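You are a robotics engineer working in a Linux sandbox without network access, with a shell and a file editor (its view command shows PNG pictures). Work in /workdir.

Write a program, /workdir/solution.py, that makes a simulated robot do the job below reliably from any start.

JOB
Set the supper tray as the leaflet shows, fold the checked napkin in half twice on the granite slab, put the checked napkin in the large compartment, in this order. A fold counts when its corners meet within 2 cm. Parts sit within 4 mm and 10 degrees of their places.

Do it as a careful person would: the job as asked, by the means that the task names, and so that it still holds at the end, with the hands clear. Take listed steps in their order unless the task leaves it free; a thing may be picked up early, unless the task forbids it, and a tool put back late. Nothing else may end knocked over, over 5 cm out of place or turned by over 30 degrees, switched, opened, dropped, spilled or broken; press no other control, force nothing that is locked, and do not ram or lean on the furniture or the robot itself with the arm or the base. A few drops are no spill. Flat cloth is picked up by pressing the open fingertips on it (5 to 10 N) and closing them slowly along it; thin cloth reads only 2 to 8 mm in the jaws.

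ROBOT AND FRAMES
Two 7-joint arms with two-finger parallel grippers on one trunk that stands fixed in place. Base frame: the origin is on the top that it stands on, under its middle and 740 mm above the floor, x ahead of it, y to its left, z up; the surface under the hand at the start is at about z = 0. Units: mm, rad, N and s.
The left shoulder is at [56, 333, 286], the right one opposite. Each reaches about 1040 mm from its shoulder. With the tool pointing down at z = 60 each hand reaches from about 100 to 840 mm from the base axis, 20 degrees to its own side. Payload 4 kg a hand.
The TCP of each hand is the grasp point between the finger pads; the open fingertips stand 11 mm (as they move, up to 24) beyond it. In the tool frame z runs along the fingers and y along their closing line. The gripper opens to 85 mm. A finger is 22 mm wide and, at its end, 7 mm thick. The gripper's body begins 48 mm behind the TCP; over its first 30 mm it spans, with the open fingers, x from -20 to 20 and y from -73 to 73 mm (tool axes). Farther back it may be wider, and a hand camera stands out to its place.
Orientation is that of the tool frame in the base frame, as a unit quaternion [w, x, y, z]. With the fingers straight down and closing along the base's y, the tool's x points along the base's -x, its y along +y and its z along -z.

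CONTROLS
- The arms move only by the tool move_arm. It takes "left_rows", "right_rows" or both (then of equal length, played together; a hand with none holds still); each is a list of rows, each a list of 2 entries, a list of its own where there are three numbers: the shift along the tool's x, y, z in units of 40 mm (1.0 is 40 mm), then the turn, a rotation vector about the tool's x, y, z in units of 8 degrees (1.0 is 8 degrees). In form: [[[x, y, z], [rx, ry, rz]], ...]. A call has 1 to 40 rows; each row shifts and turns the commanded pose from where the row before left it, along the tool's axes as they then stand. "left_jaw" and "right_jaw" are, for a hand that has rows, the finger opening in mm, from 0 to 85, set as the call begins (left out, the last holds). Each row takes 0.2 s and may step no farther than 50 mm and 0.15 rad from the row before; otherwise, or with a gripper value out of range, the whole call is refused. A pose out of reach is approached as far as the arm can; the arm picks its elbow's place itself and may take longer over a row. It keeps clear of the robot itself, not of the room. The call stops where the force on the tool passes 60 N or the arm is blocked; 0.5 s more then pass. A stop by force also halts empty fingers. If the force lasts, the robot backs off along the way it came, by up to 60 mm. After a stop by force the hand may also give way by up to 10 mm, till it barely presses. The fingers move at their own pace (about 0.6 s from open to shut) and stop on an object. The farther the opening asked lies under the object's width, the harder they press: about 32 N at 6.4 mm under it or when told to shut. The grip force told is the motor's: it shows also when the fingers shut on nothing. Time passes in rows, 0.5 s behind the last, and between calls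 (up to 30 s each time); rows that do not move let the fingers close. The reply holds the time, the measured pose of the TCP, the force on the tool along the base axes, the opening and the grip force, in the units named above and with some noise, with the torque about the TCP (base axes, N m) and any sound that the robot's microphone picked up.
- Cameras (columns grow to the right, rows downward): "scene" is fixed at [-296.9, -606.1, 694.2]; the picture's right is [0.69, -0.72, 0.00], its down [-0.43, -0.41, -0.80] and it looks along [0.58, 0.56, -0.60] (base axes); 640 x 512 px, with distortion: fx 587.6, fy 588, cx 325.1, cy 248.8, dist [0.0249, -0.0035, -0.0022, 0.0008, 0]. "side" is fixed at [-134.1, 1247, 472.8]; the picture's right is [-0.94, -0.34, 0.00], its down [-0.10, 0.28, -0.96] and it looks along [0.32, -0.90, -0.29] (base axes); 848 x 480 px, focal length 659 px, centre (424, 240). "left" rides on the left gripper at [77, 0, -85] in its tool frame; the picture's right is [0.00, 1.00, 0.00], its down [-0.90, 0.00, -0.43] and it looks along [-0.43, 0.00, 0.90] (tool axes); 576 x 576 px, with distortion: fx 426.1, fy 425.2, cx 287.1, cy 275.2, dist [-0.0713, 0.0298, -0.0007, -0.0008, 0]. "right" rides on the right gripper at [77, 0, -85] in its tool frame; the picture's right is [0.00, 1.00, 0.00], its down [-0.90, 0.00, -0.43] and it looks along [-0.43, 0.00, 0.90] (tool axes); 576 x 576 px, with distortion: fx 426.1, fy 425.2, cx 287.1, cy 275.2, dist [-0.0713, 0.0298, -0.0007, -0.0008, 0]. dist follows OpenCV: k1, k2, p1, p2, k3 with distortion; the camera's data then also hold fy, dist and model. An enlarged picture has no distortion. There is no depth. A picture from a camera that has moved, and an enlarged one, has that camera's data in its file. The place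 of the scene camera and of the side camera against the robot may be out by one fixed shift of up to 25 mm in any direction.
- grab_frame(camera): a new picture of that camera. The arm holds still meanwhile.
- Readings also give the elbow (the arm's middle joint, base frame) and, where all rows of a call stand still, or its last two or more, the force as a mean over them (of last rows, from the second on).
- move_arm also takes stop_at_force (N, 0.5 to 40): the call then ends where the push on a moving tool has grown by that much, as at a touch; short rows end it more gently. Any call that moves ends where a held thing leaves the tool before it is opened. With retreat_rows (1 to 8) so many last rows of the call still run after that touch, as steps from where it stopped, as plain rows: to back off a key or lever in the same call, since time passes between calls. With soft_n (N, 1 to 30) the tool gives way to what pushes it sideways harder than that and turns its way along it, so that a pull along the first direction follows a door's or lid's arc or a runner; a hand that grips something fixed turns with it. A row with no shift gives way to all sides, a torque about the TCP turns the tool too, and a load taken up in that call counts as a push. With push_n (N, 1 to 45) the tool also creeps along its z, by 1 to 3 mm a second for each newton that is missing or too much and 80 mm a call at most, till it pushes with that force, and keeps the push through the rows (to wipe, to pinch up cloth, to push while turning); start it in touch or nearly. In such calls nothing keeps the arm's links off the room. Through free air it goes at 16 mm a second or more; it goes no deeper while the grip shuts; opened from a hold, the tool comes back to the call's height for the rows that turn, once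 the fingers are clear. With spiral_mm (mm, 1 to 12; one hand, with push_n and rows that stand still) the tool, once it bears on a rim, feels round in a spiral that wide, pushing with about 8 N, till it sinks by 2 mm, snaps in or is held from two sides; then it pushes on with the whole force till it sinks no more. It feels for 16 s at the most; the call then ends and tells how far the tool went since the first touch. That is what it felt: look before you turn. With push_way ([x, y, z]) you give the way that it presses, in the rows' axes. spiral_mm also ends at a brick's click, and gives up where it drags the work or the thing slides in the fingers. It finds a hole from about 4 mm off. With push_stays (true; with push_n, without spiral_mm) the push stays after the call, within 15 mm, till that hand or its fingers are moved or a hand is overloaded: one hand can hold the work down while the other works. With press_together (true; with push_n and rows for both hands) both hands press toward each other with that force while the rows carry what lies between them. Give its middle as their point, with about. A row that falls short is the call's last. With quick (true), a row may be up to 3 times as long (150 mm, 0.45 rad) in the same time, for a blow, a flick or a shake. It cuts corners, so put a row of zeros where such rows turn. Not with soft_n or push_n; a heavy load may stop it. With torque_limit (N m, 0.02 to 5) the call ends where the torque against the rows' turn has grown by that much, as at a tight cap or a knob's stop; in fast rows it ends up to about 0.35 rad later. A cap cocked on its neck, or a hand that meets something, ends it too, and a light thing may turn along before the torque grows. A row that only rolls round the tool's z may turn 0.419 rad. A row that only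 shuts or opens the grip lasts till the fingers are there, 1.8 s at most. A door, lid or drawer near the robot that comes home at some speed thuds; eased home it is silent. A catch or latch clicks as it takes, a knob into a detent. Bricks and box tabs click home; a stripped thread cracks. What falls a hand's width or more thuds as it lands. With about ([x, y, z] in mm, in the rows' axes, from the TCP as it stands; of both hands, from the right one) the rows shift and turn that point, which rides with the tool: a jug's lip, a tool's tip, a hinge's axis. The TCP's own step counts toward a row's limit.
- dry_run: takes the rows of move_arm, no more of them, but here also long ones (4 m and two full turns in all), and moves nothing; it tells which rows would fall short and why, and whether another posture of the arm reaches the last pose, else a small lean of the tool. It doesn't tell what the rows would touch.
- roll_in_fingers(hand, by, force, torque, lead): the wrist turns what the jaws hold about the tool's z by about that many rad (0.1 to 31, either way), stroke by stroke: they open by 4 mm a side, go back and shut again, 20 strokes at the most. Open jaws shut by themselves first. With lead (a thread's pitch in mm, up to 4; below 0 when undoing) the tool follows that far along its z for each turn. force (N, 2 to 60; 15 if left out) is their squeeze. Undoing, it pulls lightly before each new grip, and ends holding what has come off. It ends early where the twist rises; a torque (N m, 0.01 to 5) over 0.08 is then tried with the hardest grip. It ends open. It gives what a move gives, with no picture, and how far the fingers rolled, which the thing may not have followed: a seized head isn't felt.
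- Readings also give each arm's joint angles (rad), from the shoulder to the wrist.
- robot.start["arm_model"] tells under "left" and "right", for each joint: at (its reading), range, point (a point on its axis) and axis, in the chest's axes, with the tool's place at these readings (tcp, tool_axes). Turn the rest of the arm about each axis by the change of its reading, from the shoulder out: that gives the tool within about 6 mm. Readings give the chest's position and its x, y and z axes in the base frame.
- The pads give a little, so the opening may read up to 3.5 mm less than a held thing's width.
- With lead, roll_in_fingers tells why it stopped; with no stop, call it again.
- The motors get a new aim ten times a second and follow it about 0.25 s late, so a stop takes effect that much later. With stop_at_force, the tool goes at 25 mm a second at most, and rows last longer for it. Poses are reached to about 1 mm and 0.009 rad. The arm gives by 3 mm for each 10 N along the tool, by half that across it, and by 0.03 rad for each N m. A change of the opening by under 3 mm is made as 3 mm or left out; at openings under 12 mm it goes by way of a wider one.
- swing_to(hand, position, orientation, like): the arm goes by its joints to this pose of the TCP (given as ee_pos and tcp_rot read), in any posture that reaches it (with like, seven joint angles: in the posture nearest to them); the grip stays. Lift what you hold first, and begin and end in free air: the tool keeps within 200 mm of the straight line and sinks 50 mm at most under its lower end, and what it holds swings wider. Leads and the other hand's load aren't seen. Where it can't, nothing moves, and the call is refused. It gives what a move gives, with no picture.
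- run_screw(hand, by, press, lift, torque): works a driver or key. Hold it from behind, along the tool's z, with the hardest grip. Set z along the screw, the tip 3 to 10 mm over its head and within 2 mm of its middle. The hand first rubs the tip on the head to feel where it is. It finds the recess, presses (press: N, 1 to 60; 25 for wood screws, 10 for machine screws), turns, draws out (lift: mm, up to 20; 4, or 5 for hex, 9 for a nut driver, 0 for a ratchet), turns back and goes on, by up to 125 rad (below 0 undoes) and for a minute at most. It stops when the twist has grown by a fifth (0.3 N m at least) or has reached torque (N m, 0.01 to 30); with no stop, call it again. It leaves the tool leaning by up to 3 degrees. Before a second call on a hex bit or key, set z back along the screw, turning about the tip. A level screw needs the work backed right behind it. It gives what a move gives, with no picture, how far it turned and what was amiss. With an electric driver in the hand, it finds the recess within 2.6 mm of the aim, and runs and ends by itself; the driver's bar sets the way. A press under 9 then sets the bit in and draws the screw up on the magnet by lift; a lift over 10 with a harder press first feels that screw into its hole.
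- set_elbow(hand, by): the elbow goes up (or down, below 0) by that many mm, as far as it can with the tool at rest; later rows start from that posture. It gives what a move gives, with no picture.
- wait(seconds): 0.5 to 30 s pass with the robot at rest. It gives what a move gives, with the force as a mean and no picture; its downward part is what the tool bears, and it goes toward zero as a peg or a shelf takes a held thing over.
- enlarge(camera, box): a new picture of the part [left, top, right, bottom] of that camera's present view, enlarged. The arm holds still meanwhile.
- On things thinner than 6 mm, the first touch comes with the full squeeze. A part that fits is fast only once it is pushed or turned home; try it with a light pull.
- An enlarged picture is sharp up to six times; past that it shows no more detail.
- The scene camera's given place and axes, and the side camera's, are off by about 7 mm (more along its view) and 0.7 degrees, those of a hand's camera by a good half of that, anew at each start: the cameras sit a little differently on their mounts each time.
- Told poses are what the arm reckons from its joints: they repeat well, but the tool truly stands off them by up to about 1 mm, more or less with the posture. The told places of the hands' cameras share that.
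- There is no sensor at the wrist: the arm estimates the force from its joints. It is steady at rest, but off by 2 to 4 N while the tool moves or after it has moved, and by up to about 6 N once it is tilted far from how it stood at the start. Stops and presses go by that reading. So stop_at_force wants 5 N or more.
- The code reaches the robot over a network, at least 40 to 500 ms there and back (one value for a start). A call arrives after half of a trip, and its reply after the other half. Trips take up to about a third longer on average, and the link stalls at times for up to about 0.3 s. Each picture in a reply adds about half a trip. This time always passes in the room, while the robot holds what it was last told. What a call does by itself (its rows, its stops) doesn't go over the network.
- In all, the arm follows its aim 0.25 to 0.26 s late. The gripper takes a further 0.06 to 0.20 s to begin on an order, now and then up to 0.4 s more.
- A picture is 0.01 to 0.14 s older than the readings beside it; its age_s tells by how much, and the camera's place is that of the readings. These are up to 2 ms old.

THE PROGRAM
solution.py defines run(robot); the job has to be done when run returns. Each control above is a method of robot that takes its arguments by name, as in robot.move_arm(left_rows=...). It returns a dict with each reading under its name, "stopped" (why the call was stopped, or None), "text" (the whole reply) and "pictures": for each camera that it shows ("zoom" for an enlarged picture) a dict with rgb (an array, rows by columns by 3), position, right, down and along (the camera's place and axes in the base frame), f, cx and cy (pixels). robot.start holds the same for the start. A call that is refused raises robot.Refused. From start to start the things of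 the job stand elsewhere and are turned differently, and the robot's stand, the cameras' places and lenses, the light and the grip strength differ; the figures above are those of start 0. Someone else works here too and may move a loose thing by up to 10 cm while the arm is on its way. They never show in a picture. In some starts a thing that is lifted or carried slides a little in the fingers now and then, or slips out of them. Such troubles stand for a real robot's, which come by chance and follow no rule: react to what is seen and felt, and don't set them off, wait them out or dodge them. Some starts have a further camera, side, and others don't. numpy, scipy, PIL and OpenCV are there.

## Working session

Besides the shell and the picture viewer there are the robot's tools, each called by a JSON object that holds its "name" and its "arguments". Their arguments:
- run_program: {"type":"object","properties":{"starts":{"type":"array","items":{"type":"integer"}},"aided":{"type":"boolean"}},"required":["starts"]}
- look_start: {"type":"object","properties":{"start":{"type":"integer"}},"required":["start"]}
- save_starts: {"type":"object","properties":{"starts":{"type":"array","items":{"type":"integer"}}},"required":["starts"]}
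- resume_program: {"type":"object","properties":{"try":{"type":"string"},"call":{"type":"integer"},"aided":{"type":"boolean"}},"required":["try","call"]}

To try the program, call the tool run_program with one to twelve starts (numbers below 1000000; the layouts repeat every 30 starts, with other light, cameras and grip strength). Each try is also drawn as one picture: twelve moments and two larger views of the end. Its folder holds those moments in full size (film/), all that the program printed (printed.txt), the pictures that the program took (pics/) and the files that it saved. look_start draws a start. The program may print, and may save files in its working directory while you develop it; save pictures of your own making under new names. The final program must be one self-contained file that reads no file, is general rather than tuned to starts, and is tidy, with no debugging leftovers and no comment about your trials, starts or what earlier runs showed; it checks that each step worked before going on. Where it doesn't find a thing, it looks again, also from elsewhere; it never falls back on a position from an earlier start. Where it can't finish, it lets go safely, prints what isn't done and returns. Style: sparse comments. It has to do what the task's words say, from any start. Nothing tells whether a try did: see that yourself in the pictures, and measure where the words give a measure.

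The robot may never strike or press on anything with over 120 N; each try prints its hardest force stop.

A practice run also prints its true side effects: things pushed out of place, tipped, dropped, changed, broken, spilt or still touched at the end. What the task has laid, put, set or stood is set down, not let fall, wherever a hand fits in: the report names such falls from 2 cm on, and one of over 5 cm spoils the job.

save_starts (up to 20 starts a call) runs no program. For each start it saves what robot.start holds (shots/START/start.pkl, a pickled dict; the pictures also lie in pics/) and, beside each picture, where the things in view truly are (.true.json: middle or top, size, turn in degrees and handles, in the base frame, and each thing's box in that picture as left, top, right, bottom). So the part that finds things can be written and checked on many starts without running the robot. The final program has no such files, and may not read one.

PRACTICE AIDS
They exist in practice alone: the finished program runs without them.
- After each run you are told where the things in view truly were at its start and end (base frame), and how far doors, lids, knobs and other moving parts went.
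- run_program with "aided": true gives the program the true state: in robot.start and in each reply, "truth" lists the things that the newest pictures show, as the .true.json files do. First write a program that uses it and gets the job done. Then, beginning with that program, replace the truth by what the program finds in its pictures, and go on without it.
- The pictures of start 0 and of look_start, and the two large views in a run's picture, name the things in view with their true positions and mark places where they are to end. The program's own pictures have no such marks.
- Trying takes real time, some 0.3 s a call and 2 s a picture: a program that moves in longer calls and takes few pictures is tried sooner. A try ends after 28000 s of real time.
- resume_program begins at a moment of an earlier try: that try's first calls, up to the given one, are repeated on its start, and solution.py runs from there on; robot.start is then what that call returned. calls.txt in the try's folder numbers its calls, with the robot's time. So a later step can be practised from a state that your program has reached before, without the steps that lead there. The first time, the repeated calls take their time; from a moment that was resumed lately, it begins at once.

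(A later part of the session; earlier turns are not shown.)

View /workdir/tmp/m1.png

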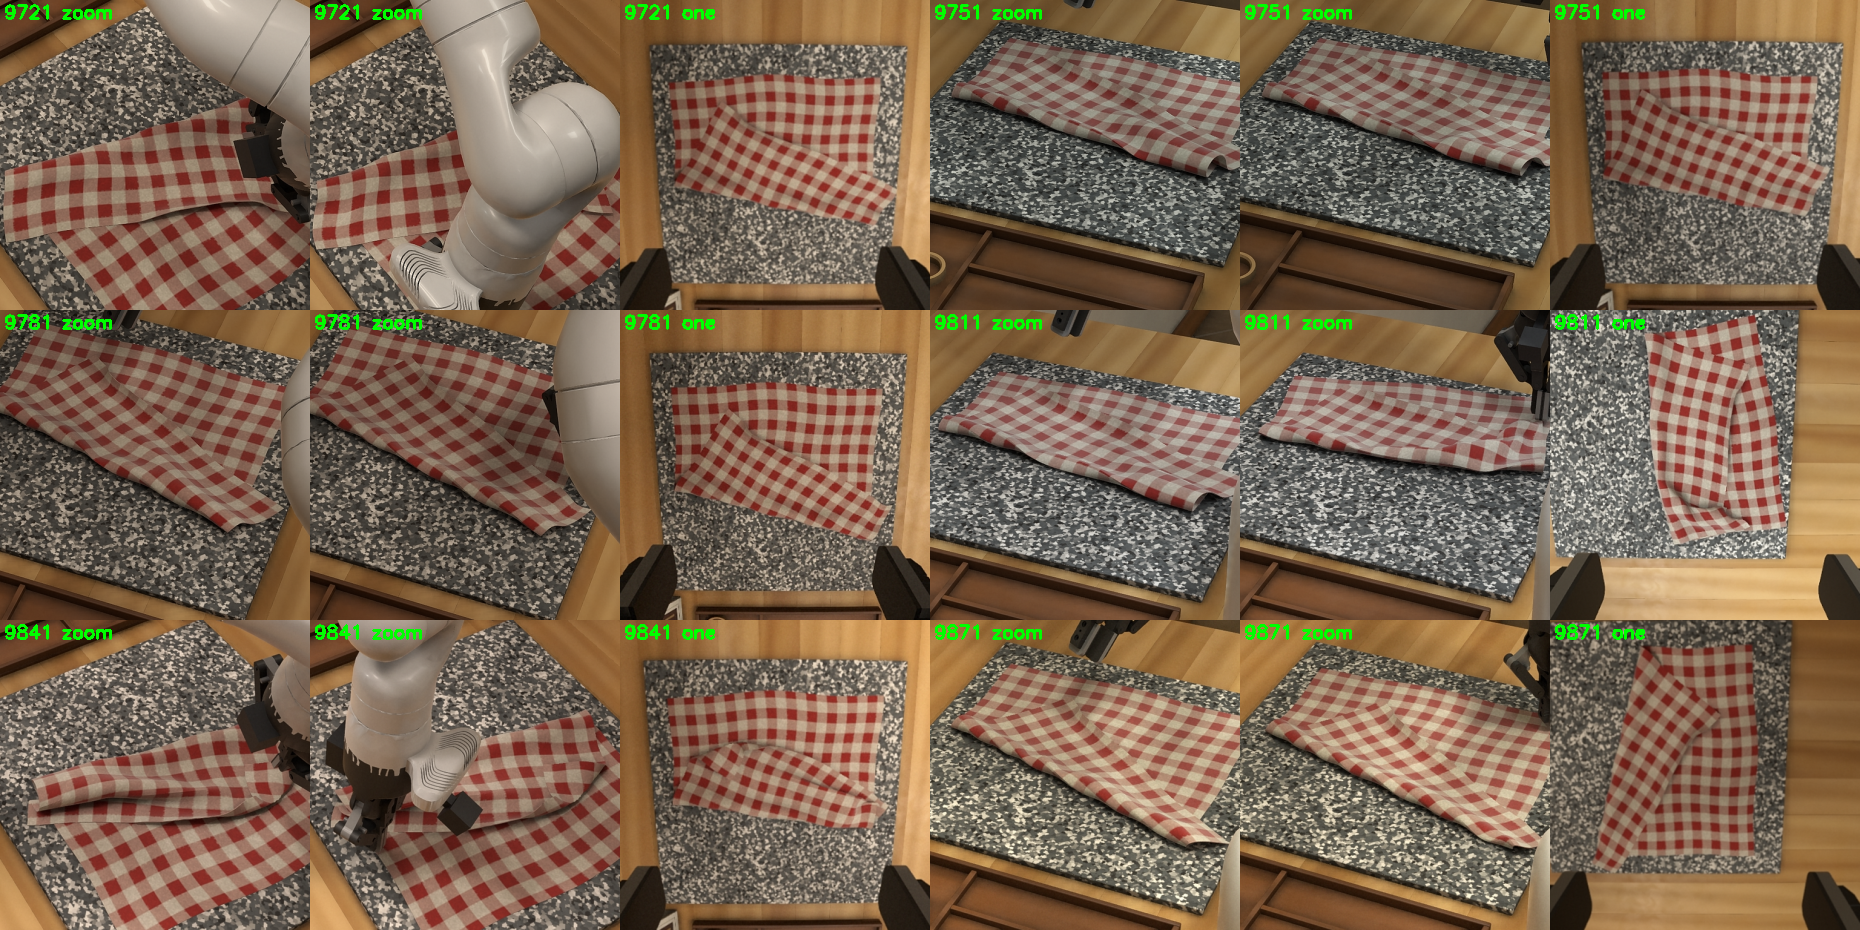

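```bash
cd /workdir; ls dev tmp | head -100; wc -l dev/*.py; cat dev/a_motion.py
```

```text
dev:
a_motion.py
b_view.py
c_cloth.py
d_parts.py
e_setting.py
f_table.py
g_napkin.py
h_run.py
kin_test.py
x1.py
x10.py
x11.py
x12.py
x13.py
x14.py
x15.py
x16.py
x17.py
x18.py
x19.py
x2.py
x20.py
x21.py
x22.py
x3.py
x4.py
x5.py
x6.py
x7.py
x8.py
x9.py
xl.py
xlib.py
xm.py
xn.py
xp.py
y0.py
y1.py
y2.py
y3.py
y4.py
y5.py
y6.py
yq.py
z0.py
z1.py
z2.py
z3.py

tmp:
an19.py
b_new.py
build.sh
build2.sh
build3.sh
build4.sh
cal.py
cal1.jsonl
cal2.jsonl
cal2.py
cal3.jsonl
cal4.jsonl
cal5.jsonl
cal6.jsonl
cal7.jsonl
cal_an.py
crop.py
err.txt
fast.py
flips.py
jit.py
log.txt
m1.png
m2.png
m3.png
mc.py
mc2.py
mk.sh
mk2.sh
mk_start0
mk_start3960
mk_start3961
mk_start3962
mk_start3963
mk_start3967
mk_start3973
mk_start3983
mk_start4323
mk_start4413
mk_start4443
mk_start4473
mk_start4503
mk_start4533
mk_start4563
mk_start4593
mk_start4623
mk_start4683
mk_start4713
mk_start4743
   442 dev/a_motion.py
   233 dev/b_view.py
    84 dev/c_cloth.py
   235 dev/d_parts.py
   108 dev/e_setting.py
   242 dev/f_table.py
   282 dev/g_napkin.py
    15 dev/h_run.py
    39 dev/kin_test.py
    38 dev/x1.py
    69 dev/x10.py
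    54 dev/x11.py
    57 dev/x12.py
    54 dev/x13.py
    44 dev/x14.py
    60 dev/x15.py
    66 dev/x16.py
    70 dev/x17.py
    66 dev/x18.py
    64 dev/x19.py
    23 dev/x2.py
     5 dev/x20.py
    51 dev/x21.py
     5 dev/x22.py
    15 dev/x3.py
    15 dev/x4.py
    20 dev/x5.py
    26 dev/x6.py
    31 dev/x7.py
    37 dev/x8.py
    30 dev/x9.py
   192 dev/xl.py
    91 dev/xlib.py
    49 dev/xm.py
   130 dev/xn.py
    49 dev/xp.py
    82 dev/y0.py
    15 dev/y1.py
    21 dev/y2.py
     7 dev/y3.py
     4 dev/y4.py
     6 dev/y5.py
    18 dev/y6.py
   104 dev/yq.py
    57 dev/z0.py
     4 dev/z1.py
     4 dev/z2.py
    24 dev/z3.py
  3437 total
from contextlib import suppress
from copy import copy
from functools import lru_cache, partial
from itertools import product

import cv2
import numpy as np
from scipy import ndimage
from scipy.spatial.transform import Rotation

UP = np.array([0.0, 0.0, 1.0])
TOOL_DOWN = np.diag([-1.0, 1.0, -1.0])
STILL = [[0.0, 0.0, 0.0], [0.0, 0.0, 0.0]]
TIP = 24.0  # closed fingertips beyond the TCP
CAMERA = np.array([77.0, 0.0, -85.0])
MOUNT_GIVE = (2.5, 2.5, 7.0, 0.3, 0.3, 0.3)
CAMERA_AXES = Rotation.from_matrix(np.array([[0, 1, 0], [-0.903, 0, -0.43], [-0.43, 0, 0.903]]).T).as_matrix()

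# The tray in its own frame: x runs toward the rings, y toward the largest of them.
TRAY = (165.0, 140.0, 18.0)
TRAY_FLOOR, TRAY_WALL, RING_TOP = 6.0, 6.0, 16.2
RINGS = {"cup": (105.0, 88.0, 36.4), "dish": (105.0, 5.0, 27.0),
         "salt": (86.0, -58.0, 22.5), "pepper": (128.0, -105.0, 22.5)}
WALLS = [(162, 0, 3, 140), (-162, 0, 3, 140), (0, 137, 165, 3), (0, -137, 165, 3),
         (48.5, 0, 2.5, 140), (-58, -76.5, 106, 2.5)]  # middles and half sizes
SPOON_PLACE = (-61.0, -107.0)
COMPARTMENT = (-56.0, 31.0)
SLAB_TOP = 8.0
CLUTTER_TOP = 36.0
LEAFLET = 210  # half its width


class Trouble(Exception):
    """A step that did not work out."""


def unit(v):
    v = np.asarray(v, float)
    return v / max(np.linalg.norm(v), 1e-9)


def norm(v):
    return float(np.linalg.norm(v))


def at(xy, z):
    return np.array([xy[0], xy[1], z], float)


def heading(v):
    return float(np.degrees(np.arctan2(v[1], v[0])))


def way(degrees):
    return np.array([np.cos(np.radians(degrees)), np.sin(np.radians(degrees)), 0.0])


def wrap(degrees):
    return (degrees + 180.0) % 360.0 - 180.0


def turn(axis, degrees):
    return Rotation.from_rotvec(unit(axis) * np.radians(degrees)).as_matrix()


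def tool(yaw, pitch=0.0):
    """Fingers down with the camera facing `yaw`; pitch swings the fingertips that way."""
    return turn(UP, yaw) @ turn([0, -1, 0], pitch) @ TOOL_DOWN


def upright(r):
    """The same turn about the vertical, without its lean."""
    return turn(np.cross(r[:, 2], UP), np.degrees(np.arccos(min(r[2, 2], 1.0)))) @ r


def compose(a, b):
    return a[0] + a[1] @ b[0], a[1] @ b[1]


def inverse(pose):
    return -pose[1].T @ pose[0], pose[1].T


def raised(pose, by):
    return pose[0] + by * UP, pose[1]


def reach_of_tips(gap):
    return float(np.interp(gap, [0, 20, 40, 60, 85], [23.7, 23.9, 21.9, 18.5, 10.6]))


def disc(radius):
    return cv2.getStructuringElement(cv2.MORPH_ELLIPSE, (2 * radius + 1,) * 2)


def hand_boxes(gap):
    """Fingers, linkage, palm, camera and wrist as boxes in the tool frame."""
    tip, half = reach_of_tips(gap), gap / 2
    finger = [((-11, 11), (half, half + 7.5), (tip - 17, tip)),
              ((-12, 12), (half, half + 19), (tip - 42, tip - 17)),
              ((-19, 19), (half * 0.6, 46 + half * 0.64), (-80, tip - 42))]
    mirrored = [(x, (-y[1], -y[0]), z) for x, y, z in finger]
    return finger + mirrored + [((-32, 32), (-42, 42), (-150, -58)), ((45, 112), (-28, 28), (-135, -68)),
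                                ((-46, 46), (-46, 46), (-350, -150)), ((40, 90), (-46, 46), (-190, -140))]


@lru_cache(maxsize=None)
def hand_points(gap):
    points = []
    for box in hand_boxes(gap):
        step = 8 if box[2][1] > -20 else 14 if box[2][1] > -50 else 28
        lines = [np.linspace(a, b, int(np.ceil((b - a) / step)) + 1) for a, b in box]
        points += [p for p in product(*lines) if any(v in ends for v, ends in zip(p, box))]
    return np.array(points)


def between(a, b, count):
    shares = np.arange(1, count + 1)[:, None] / count
    turns = Rotation.from_rotvec(shares * Rotation.from_matrix(a[1].T @ b[1]).as_rotvec()).as_matrix()
    return list(zip(a[0] + shares * (b[0] - a[0]), a[1] @ turns))


def subdivide(pose, poses, step, twist=0.13):
    """The poses with enough others between them to keep each step short."""
    out = []
    for a, b in zip([pose] + poses, poses):
        angle = np.arccos(np.clip((np.sum(a[1] * b[1]) - 1) / 2, -1, 1))
        out += between(a, b, int(max(1, np.ceil(norm(b[0] - a[0]) / step), np.ceil(angle / twist))))
    return out


def rows_through(pose, poses):
    rows = []
    for (p0, r0), (p, r) in zip([pose] + poses, poses):
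        spin = np.degrees(Rotation.from_matrix(r0.T @ r).as_rotvec())
        rows.append([(r0.T @ (p - p0) / 40).tolist(), (spin / 8).tolist()])
    return rows


class Room:
    """What the hands have to keep clear of."""

    def __init__(self):
        self.posts = {"trunk": [((0, 0), 52, 115), ((48, 11), 26, 115), ((48, -11), 26, 115), ((-50, 0), 70, 900)]}
        self.leaflets = []
        self.tray = self.clutter = None

    def on_tray(self, xy, z=0.0):
        return at(self.tray, z) + turn(UP, self.tray[2]) @ at(xy, 0)

    def level(self, point):
        return TRAY_FLOOR * np.all(np.abs((point - at(self.tray, 0)) @ turn(UP, self.tray[2]))[:2] < TRAY[:2])

    def over_tray(self, points):
        """The distance to the tray's walls."""
        local = (points - at(self.tray, 0)) @ turn(UP, self.tray[2])
        aside = np.min([np.maximum(np.abs(local[..., 0] - x) - a, np.abs(local[..., 1] - y) - b)
                        for x, y, a, b in WALLS], axis=0)
        return np.maximum(aside, local[..., 2] - TRAY[2])

    def distance(self, points, spare=()):
        x, y, z = points[..., 0], points[..., 1], points[..., 2]
        found = [np.maximum(np.hypot(x - place[0], y - place[1]) - radius, z - top)
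                 for name, posts in self.posts.items() if name not in spare for place, radius, top in posts]
        for foot, yaw in self.leaflets:
            back, aside = (points - foot) @ way(yaw), np.abs((points - foot) @ way(yaw + 90))
            found += [np.maximum.reduce([0.44 * z - 0.9 * back, aside - LEAFLET - 6, z - 268]) - 6, 185 - back]
        if self.tray is not None and "tray" not in spare:
            local = np.abs((points - at(self.tray, 0)) @ turn(UP, self.tray[2]))
            found.append(np.maximum.reduce([local[..., 0] - TRAY[0], local[..., 1] - TRAY[1], z - TRAY[2]]))
        if self.clutter is not None and "clutter" not in spare:
            corner, step, away = self.clutter
            cells = np.clip(np.rint((points[..., :2] - corner) / step).astype(int), 0, np.array(away.shape) - 1)
            found.append(np.maximum(away[cells[..., 0], cells[..., 1]], z - CLUTTER_TOP))
        found.append(z + 999 if "table" in spare else z - 11)
        return np.minimum.reduce(found)

    def clearance(self, poses, gap, spare=(), load=None):
        shape = hand_points(int(np.ceil(gap / 5) * 5))
        shape = shape if load is None else np.vstack([shape, load])
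        return min(float(self.distance(shape @ r.T + p, spare).min()) for p, r in poses)


class Chain:
    """Kinematics of one arm, for many postures at once."""

    def __init__(self, start, side):
        model = start["arm_model"][side]
        origin, chest = np.array(start["chest position"]), np.array(start["chest axes"])
        self.rest = np.array(model["at"])
        self.limits = np.array(model["range"])
        self.points = np.array(model["point"]) @ chest + origin
        self.axes = np.array([unit(a) for a in model["axis"]]) @ chest
        self.tcp = np.array(model["tcp"]) @ chest + origin
        self.frame = Rotation.from_matrix((np.array(model["tool_axes"]) @ chest).T).as_matrix()
        self.skews = [np.cross(np.eye(3), a) for a in self.axes]
        self.base, self.shoulder = self.points[:2]

    def forward(self, q):
        r, t = np.tile(np.eye(3), (len(q), 1, 1)), np.zeros((len(q), 3))
        points, axes = np.zeros((2, len(q), 7, 3))
        for i, k in enumerate(self.skews):
            points[:, i], axes[:, i] = r @ self.points[i] + t, r @ self.axes[i]
            d = (q[:, i] - self.rest[i])[:, None, None]
            r = r @ (np.eye(3) + np.sin(d) * k + (1 - np.cos(d)) * (k @ k))
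            t = points[:, i] - r @ self.points[i]
        return r @ self.tcp + t, r @ self.frame, points, axes

    def approach(self, q, pose, rounds):
        """Least joint motion toward a pose, as the arm's own controller goes."""
        for i in range(rounds + 1):
            p, r, points, axes = self.forward(q)
            error = np.hstack([(pose[0] - p) / 300,
                               Rotation.from_matrix(pose[1] @ r.transpose(0, 2, 1)).as_rotvec()])
            if i == rounds:
                return q, np.linalg.norm(error, axis=1) * 300, points
            jac = np.concatenate([np.cross(axes, p[:, None] - points) / 300, axes], axis=2)
            gram = jac.transpose(0, 2, 1) @ jac + 1e-4 * np.eye(6)
            dq = (jac @ np.linalg.solve(gram, error[..., None]))[..., 0]
            q = q + dq / np.maximum(1, np.abs(dq).max(axis=1, keepdims=True) / 0.4)

    def strain(self, q, miss, points):
        """0 for an easy posture; 1 and more is not to be used."""
        room = np.minimum(q - self.limits[:, 0], self.limits[:, 1] - q)
        room[:, 3] = np.minimum(room[:, 3], (q[:, 3] - 0.25) / 2)
        tight = np.array([0.35, 0.25, 0.35, 0.03, 0.35, 0.08, 0.35])
        easy = np.array([0.9, 0.8, 0.9, 0.14, 0.9, 0.3, 0.8])
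        joints = np.clip((easy - room) / (easy - tight), 0, None).max(axis=1)
        elbow = np.clip((520 - points[:, 3, 2]) / 260, 0, None)
        return np.maximum.reduce([joints, elbow, np.clip(miss / 2 - 0.5, 0, None)])

    def stretch(self, pose):
        """A quick guess at the strain, from the wrist's distance to the shoulder."""
        span = norm(pose[0] - 310 * pose[1][:, 2] - self.shoulder)
        return max((330 - span) / 85, (span - 620) / 95, 0)

    def eased(self, pose):
        """The pose, leant about the fingertips no more than the arm's length asks for."""
        tip, back = pose[0] + TIP * pose[1][:, 2], -pose[1][:, 2]
        home, length = self.shoulder - tip, 310 + TIP
        span = np.clip(norm(length * back - home), 255, 702)
        wanted = np.arccos(np.clip((home @ home + length ** 2 - span ** 2) / (2 * length * norm(home)), -1, 1))
        r = turn(np.cross(home, back), np.degrees(wanted - np.arccos(unit(home) @ back))) @ pose[1]
        return tip - TIP * r[:, 2], r

    def postures(self, pose):
        wrist = pose[0] - 310 * pose[1][:, 2] - self.base
        lean = heading(np.cross(self.axes[1], UP))
        q1 = self.rest[0] + np.radians(wrap(heading(wrist) - lean)) * np.sign(self.axes[0, 2])
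        seeds = np.array([[q1 + 0.5 * s * k, 0.6, s, 1.6, 0.0, q6, q7] for s, k in
                          ((0, 0), (0.7, 1), (0.7, -1), (-0.7, 1), (-0.7, -1))
                          for q6 in (0.9, -0.4) for q7 in (-1.5, 1.5)])
        q, miss, points = self.approach(seeds, pose, 22)
        q = np.radians(wrap(np.degrees(q)))
        return q[(self.strain(q, miss, points) < 1) & (q[:, 1] > -0.6)]

    def follow(self, q, poses, spare=0):
        """The worst strain on the way through the poses but the first few, from each posture in q."""
        worst = np.zeros(len(q))
        for i, pose in enumerate(poses):
            before = q
            q, miss, points = self.approach(q, pose, 2)
            if i < min(spare, len(poses) - 1):
                continue
            jump = np.clip(np.abs(q - before).max(axis=1) / 0.35 - 1, 0, None)
            worst = np.maximum.reduce([worst, self.strain(q, miss, points), jump])
            if worst.min() >= 1:
                break
        return worst

    def plan(self, poses, near):
        """The posture from which the poses are followed best, and its strain."""
        q = self.postures(poses[0])
        if not len(q):
            return None, np.inf
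        strain = self.follow(q, subdivide(poses[0], poses, 40))
        rank = strain + 0.02 * np.linalg.norm(q - near, axis=1) + 0.08 * np.abs(q[:, 2]) + 9 * (strain >= 1)
        best = int(np.argmin(rank))
        return q[best], float(strain[best])


class Hand:
    """One arm with its gripper and camera."""

    def __init__(self, robot, readings, room, side):
        self.robot, self.readings, self.room, self.side = robot, readings, room, side
        self.chain = Chain(robot.start, side)
        self.mount, self.wood, self.calibrated = np.zeros(6), None, False
        room.posts[side] = [(self.chain.base, 55, 360)]

    def read(self, name):
        return np.array(self.readings[f"{self.side}_{name}"], float)

    @property
    def pose(self):
        w, x, y, z = self.read("tcp_rot")
        return self.read("ee_pos"), Rotation.from_quat([x, y, z, w]).as_matrix()

    @property
    def joints(self):
        return self.read("joint angles")

    @property
    def gap(self):
        return float(self.read("finger_gap"))

    def call(self, control, **arguments):
        reply = getattr(self.robot, control)(**arguments)
        self.readings.update(reply)
        return reply

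    def rows(self, rows, jaw=None, **options):
        if jaw is not None:
            options[f"{self.side}_jaw"] = float(np.clip(jaw, 0, 85))
        return self.call("move_arm", **{f"{self.side}_rows": rows}, **options)

    def stay(self, count=1, **options):
        return self.rows([STILL] * count, **options)

    def move(self, poses, step=40.0, settle=0, twist=0.13, **options):
        """Through the poses in straight lines; returns why it was stopped, or None."""
        rows = rows_through(self.pose, subdivide(self.pose, poses, step, twist)) + [STILL] * settle
        for i in range(0, len(rows), 40):
            reply = self.rows(rows[i:i + 40], **options)
            if reply["stopped"]:
                return reply["stopped"]
            if "out of reach" in reply["text"] and norm(self.pose[0] - poses[-1][0]) > 4:
                return "out of reach"
        return None

    def swing(self, pose, q):
        x, y, z, w = Rotation.from_matrix(pose[1]).as_quat()
        try:
            return not self.call("swing_to", hand=self.side, position=pose[0].tolist(),
                                 orientation=[w, x, y, z], like=q.tolist())["stopped"]
        except self.robot.Refused:
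            return False

    def polar(self, pose):
        """A pose as seen from the arm's base: bearing, radius, height, yaw and lean."""
        p, r = pose
        bearing = heading(p - self.chain.base)
        r = turn(UP, -bearing) @ r
        lean = unit(np.cross(r[:, 2], UP)) * np.degrees(np.arccos(np.clip(-r[2, 2], -1, 1)))
        yaw = heading((turn(lean, -norm(lean)) @ r)[:, 0])
        return np.array([bearing, norm((p - self.chain.base)[:2]), p[2], yaw, lean[0], lean[1]])

    def cartesian(self, polar):
        bearing, radius, z, yaw, *lean = polar
        return (at(self.chain.base + radius * way(bearing), z),
                turn(UP, bearing) @ turn([*lean, 0], norm(lean)) @ tool(yaw + 180))

    def arc(self, a, b):
        count = int(np.abs((b - a) / [8, 80, 80, 20, 12, 12]).max()) + 1
        return [self.cartesian(a + (b - a) * i / count) for i in range(count + 1)]

    def travel(self, poses, jaw=None):
        """Takes the empty hand to the first pose, in a posture that can follow the others."""
        gap = max(self.gap, jaw or 0)
        here, there = self.polar(self.pose), self.polar(poses[0])
        limit = np.clip(self.chain.plan(poses, self.joints)[1] + 0.15, 0.6, 0.97)
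        margin = min(15, self.room.clearance([self.pose, poses[0]], gap) - 2)

        def over(polar, z, radii=None):
            radius, lean = (polar[1], polar[4:]) if radii is None else (np.clip(polar[1], *radii), (0, 0))
            return np.array([polar[0], radius, max(z, polar[2]), polar[3], *lean])

        def free(path):
            return self.room.clearance(subdivide(path[0], path, 30), gap) > margin

        def climbs(polar):
            paths = [self.arc(over(polar, min(polar[2] + 70, 190)), over(polar, 350, radii))
                     for radii in ((340, 480), (250, 480), (0, 600))]
            paths.append([self.cartesian(over(polar, 200))])
            return [path for path in paths if free([self.cartesian(polar)] + path)]

        outs, backs = climbs(here), [path[::-1] + poses[:1] for path in climbs(there)]
        paths = [self.arc(over(here, z), over(there, z)) + poses[:1] for z in (100, 150, 230, 330)]
        paths += [out + self.arc(self.polar(out[-1]), self.polar(back[0])) + back for out, back in zip(outs[:1], backs)]
        for path in paths:
            steps = subdivide(self.pose, path + poses[1:], 40)
            if free([self.pose] + path) and self.chain.follow(self.joints[None], steps, 3)[0] < limit:
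                break
        else:
            plans = [(*self.chain.plan(back + poses[1:], self.joints), back) for back in backs]
            plans = [plan for plan in plans if plan[0] is not None]
            if not outs or not plans:
                raise Trouble("no free way for the arm")
            q, _, path = min(plans, key=lambda plan: max(plan[1], 0.99))
            self.move(outs[0])
            for yaw in (0, 90, -90, None):
                if self.swing(path[0], q):
                    break
                if yaw is None:
                    raise Trouble("the arm can't swing there")
                between = self.cartesian([np.clip((here[0] + there[0]) / 2, -45, 45), 420, 400, yaw, 0, 0])
                self.swing(between, self.chain.plan([between], (q + self.joints) / 2)[0])
        stop = self.move(path, step=45, jaw=jaw)
        if stop:
            raise Trouble(f"the arm was stopped on its way: {stop}")

    def park(self):
        rest = self.cartesian([105 if self.side == "left" else -105, 400, 350, 0, 0, 0])
        if norm(self.pose[0] - rest[0]) > 30:
            self.travel([rest])

    def back_off(self, jaw, by):
        """Opens the fingers where they are and takes them straight up."""
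        self.stay(jaw=jaw)
        self.move([raised(self.pose, by)], step=20)

    def easiest(self, options, gap, spare=(), margin=4.0):
        """Of (cost, poses, ...) options the best one that is free and in reach, or None."""
        best, least = None, np.inf
        for option in sorted(options, key=lambda o: o[0]):
            if option[0] >= least:
                break
            if self.room.clearance(option[1], gap, spare) > margin:
                strain = self.chain.plan(option[1], self.joints)[1]
                if strain < 0.95 and option[0] + max(strain - 0.3, 0) < least:
                    best, least = option, option[0] + max(strain - 0.3, 0)
        return best

    def picture(self):
        return View(self.call("grab_frame", camera=self.side)["pictures"][self.side], self)

    def look_at(self, target, distance, yaws=range(0, 360, 30), leans=(0, 12, 25, 40), raise_by=12.0):
        """A picture with the target above the fingers, from as nearly overhead as can be."""
        aside = np.cross(UP, unit(at(target - self.chain.base, 0)))
        options = []
        for yaw, lean, sign in product(yaws, leans, (-1, 1)):
            if lean or sign > 0:
                tilt = turn(aside, sign * lean)
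                r = tilt @ tool(yaw, raise_by - 25.5)
                p = target + distance * tilt[:, 2] - r @ CAMERA
                spin = abs(self.polar((p, r))[3] - self.polar(self.pose)[3])
                options.append((lean / 60 + spin / 900, [(p, r)]))
        best = self.easiest(options, 85, margin=22)
        if best is None:
            raise Trouble("no place to look from")
        self.travel(best[1], jaw=85)
        return self.picture()
```

```bash
cd /workdir; cat dev/g_napkin.py; cat dev/h_run.py
```

```text
CLOTH = SLAB_TOP + 1.5
LOW = ("table", "clutter")
TUNE = dict(pull=40, a=74, phi=24, short=.96, du=69, dv=-65, h=20, quick=0, step=25, a2=30, top2=70, tilt2=30, back2=52, theta=42, want=10.5, back=15, n=6, k=2, last=-15, force=6, dforce=4, depth=26, spare=10, mode='scoop', still=0, jut=26, deep=10, tend=25, press=48, h2=55)


def tips_at(point, facing, flip, tilt=0.0):
    """Shut fingertips at a point, closing along `facing`; with a tilt the wrist goes ahead that way."""
    r = turn(way(facing + 90), tilt) @ tool(facing + flip)
    return point - TIP * r[:, 2], r


def move_together(hands, paths, step, **options):
    starts, rows = [hand.pose for hand in hands], [[] for _ in hands]
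    for ends in zip(*paths):
        count = max(len(subdivide(a, [b], step, 0.39 if options.get("quick") else 0.13)) for a, b in zip(starts, ends))
        for own_rows, a, b in zip(rows, starts, ends):
            own_rows += rows_through(a, between(a, b, count))
        starts = ends
    for i in range(0, len(rows[0]), 40):
        stop = hands[0].call("move_arm", **{f"{hand.side}_rows": r[i:i + 40] for hand, r in zip(hands, rows)}, **options)["stopped"]
        if stop:
            return stop
    return None


def stay_together(hands, count, jaw=None, **options):
    for hand in hands:
        options[f"{hand.side}_rows"] = [STILL] * count
        if jaw is not None:
            options[f"{hand.side}_jaw"] = float(jaw)
    hands[0].call("move_arm", **options)


def press_on(hands, poses, force):
    """Comes down from just over the cloth till it presses so hard; gives what that reads as."""
    move_together(hands, [[pose] for pose in poses], 20)
    force = float(np.clip(force + np.mean([hand.read("ft_force")[2] for hand in hands]), 3, 14))
    stay_together(hands, 3, push_n=force)
    return force


def pinch_up(hands, poses, jaw):
    """Presses the open fingertips on the cloth and shuts them along it."""
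    force = press_on(hands, [raised(pose, reach_of_tips(jaw) - TIP + 2) for pose in poses], TUNE['force'])
    stay_together(hands, 2, jaw=0, push_n=force)


def let_go(hands, jaw=22):
    stay_together(hands, 1, jaw=jaw)
    move_together(hands, [[(p + 8 * UP - 12 * r[:, 2], r), (p + 70 * UP - 25 * r[:, 2], r)]
                          for p, r in (hand.pose for hand in hands)], 25)


class Napkin:
    """Folds the napkin and lays it in the tray."""

    def __init__(self, table):
        self.table, self.room = table, table.room
        self.outline = self.view = None
        self.rims = []

    def look(self, hand, near, distance, z):
        self.table.use(hand)
        for turned, farther in ((0, 0), (45, 70), (0, 140)):
            with suppress(Trouble):
                self.view = hand.look_at(at(near, z), distance + farther, self.room.tray[2] + turned + np.arange(0, 360, 90))
                self.outline = see_napkin(self.view, at(near, z))
                if self.outline and self.outline.whole:
                    return self.outline
                near = self.outline.centre if self.outline else near
        raise Trouble("the napkin wasn't seen whole")

    def corner(self, *ways):
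        return at(max(self.outline.corners, key=lambda corner: corner @ sum(ways)), 0)

    def edge(self, near, inward):
        return at(self.outline.edge(near, inward), 0)

    def rim(self, inward):
        """The slab's edge from which `inward` leads onto it."""
        point, inward = max(self.rims, key=lambda rim: rim[1] @ inward)
        return see_rim(self.view, point, inward, 12) or (point, inward)

    def survey(self, hand):
        centre = self.look(hand, self.table.slab, 520, CLOTH).centre
        ways = [way(self.room.tray[2] + 90 * k) for k in range(4)]
        self.rims = [see_rim(self.view, centre - 193 * inward, inward, 32) or (centre - 193 * inward, inward) for inward in ways]

    def drag(self, hand, point, shift, along):
        """Draws the cloth along with two fingertips that stand in line with `along`."""
        tip, options = reach_of_tips(80), []
        for flip in (90, -90):
            r = tool(heading(along) + flip)
            path = [(at(p, CLOTH + tip + z), r) for p, z in ((point, 45), (point, 3), (point + shift, 0), (point + shift, 45))]
            options.append((abs(hand.polar(path[0])[3] - hand.polar(hand.pose)[3]) / 900, path))
        best = hand.easiest(options, 80, LOW)
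        if best is None:
            raise Trouble("the napkin is out of reach")
        hand.travel(best[1], jaw=80)
        force = press_on([hand], best[1][1:2], TUNE['dforce'])
        hand.move([(hand.pose[0] + shift, hand.pose[1])], step=8, settle=1, push_n=force)
        hand.move([raised(hand.pose, 45)], step=25)

    def plan_pair(self, ahead):
        """Each hand takes a corner straight across."""
        plans = []
        left = np.cross(UP, ahead) * np.sign(ahead[0])
        for hand, aside in zip(sorted(self.table.hands, key=lambda hand: hand.side), (left, -left)):
            start, end = self.corner(aside, -ahead), self.corner(aside, ahead)
            across = unit(self.corner(-aside, -ahead) - start)
            grip = self.edge(start + TUNE['a2'] * across, ahead) + 18 * ahead
            end = end + TUNE['a2'] * unit(self.corner(-aside, ahead) - end) - (TUNE['back2'] + TUNE['pull']) * ahead
            drawn = grip - TUNE['pull'] * ahead
            top, tilt = TUNE['top2'], TUNE['tilt2']
            marks = [(0.06, 0.4 * top, 0.3 * tilt), (0.22, 0.85 * top, 0.7 * tilt), (0.5, top, tilt), (0.78, 0.7 * top, tilt), (0.93, 0.4 * top, tilt), (1, 12, tilt)]
            marks = [(grip, 50, 0), (grip, 0, 0), (grip, 5, 0), (drawn, 5, 0)] + [(drawn + s * (end - drawn), z, t) for s, z, t in marks]
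            paths = [[hand.chain.eased(tips_at(at(p, CLOTH + z), heading(ahead), flip, t)) for p, z, t in marks] for flip in (90, -90)]
            if paths[0][1][1][2, 2] > -0.999:
                return None
            best = hand.easiest([(0.2 * (path[0][1][:, 0] @ aside < 0), path) for path in paths], 36, LOW)
            if best is None:
                return None
            plans.append((hand, best[1]))
        return plans

    def plan_single(self, hand, ahead, aside):
        """One hand peels the cloth off toward the other corner, so that it turns over too, and swings it square."""
        start, target = self.corner(-aside, -ahead), self.corner(-aside, ahead)
        aside = unit(self.corner(aside, -ahead) - start + self.corner(aside, ahead) - target)
        sign = np.sign(np.cross(ahead, aside)[2])
        ahead = sign * np.cross(aside, UP)
        a, phi, h = TUNE['a'], TUNE['phi'], TUNE['h']
        grip = self.edge(start + a * aside, ahead) + 18 * ahead
        end = target + (TUNE['du'] + a - 74) * aside + (TUNE['dv'] + 28 - (grip - start) @ ahead) * ahead - grip
        peel = 2 * TUNE['short'] * ((141.5 - (grip - start) @ ahead) * np.cos(np.radians(phi)) - a * np.sin(np.radians(phi)))
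        last = sign * wrap(heading(end) - heading(ahead))
        marks = [(0, 0, 50, 0, 0), (0, 0, 0, 0, 0), (13, 0, 27, 0.3 * TUNE['k'] * phi, 23), (40, phi / 2, 45, 0.7 * TUNE['k'] * phi, 38), (peel, phi, h + 10, TUNE['k'] * phi, 38)]
        marks += [(peel + s * (norm(end) - peel), phi + s * (last - phi), h if s < 1 else 12, TUNE['k'] * phi - s * (TUNE['k'] * phi - TUNE['last']), min(38, 75 - 45 * s)) for s in np.arange(1, TUNE['n'] + 1) / TUNE['n']]
        paths = [[hand.chain.eased(tips_at(at(grip + far * way(heading(ahead) + sign * bearing), CLOTH + z), heading(ahead) + sign * yaw, flip, tilt))
                  for far, bearing, z, yaw, tilt in marks] for flip in (90, -90)]
        best = hand.easiest([(0.2 * (path[0][1][:, 0] @ aside > 0), path) for path in paths], 36, LOW)
        return best and [(hand, best[1])]

    def carry_over(self, plans, **options):
        hands, paths = zip(*plans)
        for hand, path in plans:
            hand.travel(path, jaw=36)
        pinch_up(hands, [path[1] for path in paths], 36)
        self.note('shut', hands)
        stop = move_together(hands, [path[2:] for path in paths], **options)
        self.note('held', hands, stop=stop)
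        let_go(hands)

    def note(self, *a, **k):
        pass

    def first_fold(self):
        hand = self.table.nearest(self.table.slab)[0]
        self.survey(hand)
        far, out = way(self.room.tray[2]), way(self.room.tray[2] + (90 if hand.side == "left" else -90))
        far = way(self.outline.yaw + 90 * np.round(wrap(heading(far) - self.outline.yaw) / 90))
        plans = self.plan_pair(-far)
        self.ahead, self.onward = (-far, -out) if plans else (out, far)
        if 'ahead' in TUNE: plans, self.ahead = None, -out
        plans = plans or self.plan_single(hand, self.ahead, far if 'ahead' in TUNE else -far)
        if not plans:
            raise Trouble("the napkin is out of reach")
        self.carry_over(plans, step=TUNE['step'], **(dict(quick=True) if TUNE['quick'] else {}))
        self.look(hand, self.outline.centre + 60 * self.ahead, 470, CLOTH + 2.5)

    def draw_over(self, hand, inward, want, z):
        """Draws the cloth till one side juts over the slab's edge; gives that side's middle, the way in and the jut."""
        rim, inward = self.rim(inward)
        for left in range(4, -1, -1):
            aside = np.cross(UP, inward)
            grip = self.edge((self.corner(-inward, aside) + self.corner(-inward, -aside)) / 2, inward)
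            jut = (rim - grip) @ inward
            if abs(jut - want) < 2 or not left:
                break
            self.drag(hand, grip + TUNE['press'] * inward, (jut - want) * inward, aside)
            self.look(hand, grip + (jut - want + 125) * inward, 470, z)
            rim, inward = self.rim(inward)
        return grip + jut * inward, inward, jut

    def scoop(self, foot, inward, jut, flip, jaw, deep=4):
        """The way of a finger that slips under the jutting cloth and lifts it off the slab."""
        lean = TUNE['theta']
        r = tips_at(foot, heading(inward), flip, -lean)[1]
        low = 7 * np.sin(np.radians(lean)) + 0.5
        lift = jaw / 2 * (np.cos(np.radians(lean)) * inward + np.sin(np.radians(lean)) * UP) - reach_of_tips(jaw) * r[:, 2]
        return [(at(foot + far * inward, z) + lift, r) for far, z in ((-jut - 9, 60), (-jut - 9, low), (-3, low), (0, low + 9.5), (deep, low + 9.5))]

    def second_fold(self):
        hand = self.table.nearest(self.table.slab)[0]
        foot, inward, hang = self.draw_over(hand, self.onward, TUNE['want'], CLOTH + 1.5)
        start, target = self.corner(-inward, self.ahead), self.corner(inward, self.ahead)
        ahead = unit(target - start)
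        end = foot + ((target - foot) @ ahead - TUNE['back'] - (hang - 10) * 1.5) * ahead
        facing, lean, h = heading(inward), TUNE['theta'], TUNE['h2']
        spin = 2 * wrap(heading(ahead) - facing)
        options = []
        for flip in (90, -90):
            path = self.scoop(foot, inward, hang, flip, 24)
            tip = path[-1][0] + TIP * path[-1][1][:, 2]
            path += [hand.chain.eased(tips_at(at(tip + s * (end - tip), CLOTH + 2.5 + z), facing + s * spin, flip, tilt))
                     for s, z, tilt in ((0.1, 0.6 * h, -0.6 * lean), (0.25, h, -0.2 * lean), (0.5, h, 18), (0.75, 0.8 * h, 30), (0.92, 0.5 * h, 30), (1, 12, 30))]
            options.append((0, path))
        best = hand.easiest(options, 24, LOW)
        if best is None:
            raise Trouble("the napkin's end is out of reach")
        path = best[1]
        hand.travel(path, jaw=24)
        self.note('before', [hand], hang=round(float(hang), 1), rim=foot, inward=inward)
        hand.move(path[1:2], step=15, settle=1)
        hand.move(path[2:5], step=3)
        hand.stay(jaw=0)
        self.note('shut2', [hand])
        stop = hand.move(path[5:], step=25)
        self.note('held2', [hand], stop=stop)
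        let_go([hand])
        self.onward = ahead
        self.look(hand, (foot + end) / 2 + 80 * ahead, 380, CLOTH + 6)

    def put_away(self):
        """Takes the folded napkin by its last fold, lets it hang and trails it into the compartment."""
        box, inward, depth, mode = self.room.on_tray(COMPARTMENT), self.onward, TUNE['depth'], TUNE['mode']
        inward = {'edge': -inward, 'side': -self.ahead}.get(mode, inward)
        jaw, length = depth + TUNE['spare'], 160 - depth
        hands = self.table.nearest((box + self.outline.centre) / 2)
        if mode == 'scoop':
            hands = self.table.nearest(self.table.slab)[:1]
            grip, inward, jut = self.draw_over(hands[0], inward, TUNE['jut'], CLOTH + 2)
            self.note('c-drawn', [], jut=round(float(jut), 1))
            jaw, depth, length = 40, 15, 145
        else:
            grip = self.edge(self.outline.centre, inward) + (depth - jaw / 2) * inward
        for hand in hands:
            options = []
            for facing, flip in product(self.room.tray[2] + np.array([90, 0, -90, 180]), (90, -90)):
                end, back = box + (88 - depth) * way(facing), -way(facing)
                if mode == 'scoop':
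                    path = self.scoop(grip, inward, jut, -flip, jaw, TUNE['deep'])
                    path += [hand.chain.eased(tips_at(at(grip + far * inward, z), heading(-inward), flip, t)) for far, z, t in ((15, 60, 35), (45, 120, 20), (90, length + 50, 0))]
                else:
                    path = [tips_at(at(grip + far * inward, z), heading(-inward), flip) for far, z in ((0, 70), (0, 13), (0, 50), (30, 120), (70, length + 50))]
                path += [hand.chain.eased(tips_at(at(end + far * back, z), facing, flip, tilt)) for far, z, tilt in
                         ((length + 90, length + 50, 9), (length + 40, length + 10, 15), (70, 60, 30), (25, 32, 20), (0, 12, TUNE['tend']))]
                options.append((abs(wrap(facing - heading(-inward))) / 400, path, hand, facing))
            best = hand.easiest(options, jaw, LOW + ("tray",))
            if best:
                break
        else:
            raise Trouble("the compartment is out of reach")
        path = best[1]
        self.table.use(hand)
        hand.travel(path, jaw=jaw)
        if mode == 'scoop':
            hand.move(path[1:2], step=15, settle=1)
            hand.move(path[2:5], step=3)
            hand.stay(jaw=0)
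            path = path[3:]
        elif TUNE['still']:
            hand.move([raised(path[1], TIP - reach_of_tips(jaw) + 2)], step=20)
            hand.stay(3, push_n=7)
            gaps = [*np.arange(jaw, 13, -10), 0]
            for a, b in zip(gaps, gaps[1:]):
                shift = hand.pose[1].T @ (inward * (a - b) / 2 * (1 if b else 0.5)) - [0, 0, reach_of_tips(b) - reach_of_tips(a)]
                hand.rows([[(shift / 40).tolist(), [0, 0, 0]], STILL], jaw=b, push_n=7)
        else:
            pinch_up([hand], path[1:2], jaw)
        self.note('c-shut', [hand], facing=round(best[3]))
        hand.move(path[2:5], step=25)
        self.note('c-up', [hand])
        stop = hand.move(path[5:], step=25)
        self.note('c-held', [hand], stop=stop)
        if TUNE['tend']:
            let_go([hand])
        else:
            hand.back_off(30, 70)
        self.look(hand, box, 330, TRAY_FLOOR + 7)


def run(robot):
    table = Table(robot)
    steps = [("look over the table", table.get_bearings)]
    steps += [(f"set the {part.name}", partial(table.set_part, part)) for part in table.parts]
    for done, (_, step) in enumerate(steps):
        try:
            step()
        except (Trouble, robot.Refused) as trouble:
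            print(f"Stopped: {trouble}. Not done:", ", ".join(name for name, _ in steps[done:]))
            break
    for hand in table.hands:
        with suppress(Trouble, robot.Refused):
            hand.park()
```

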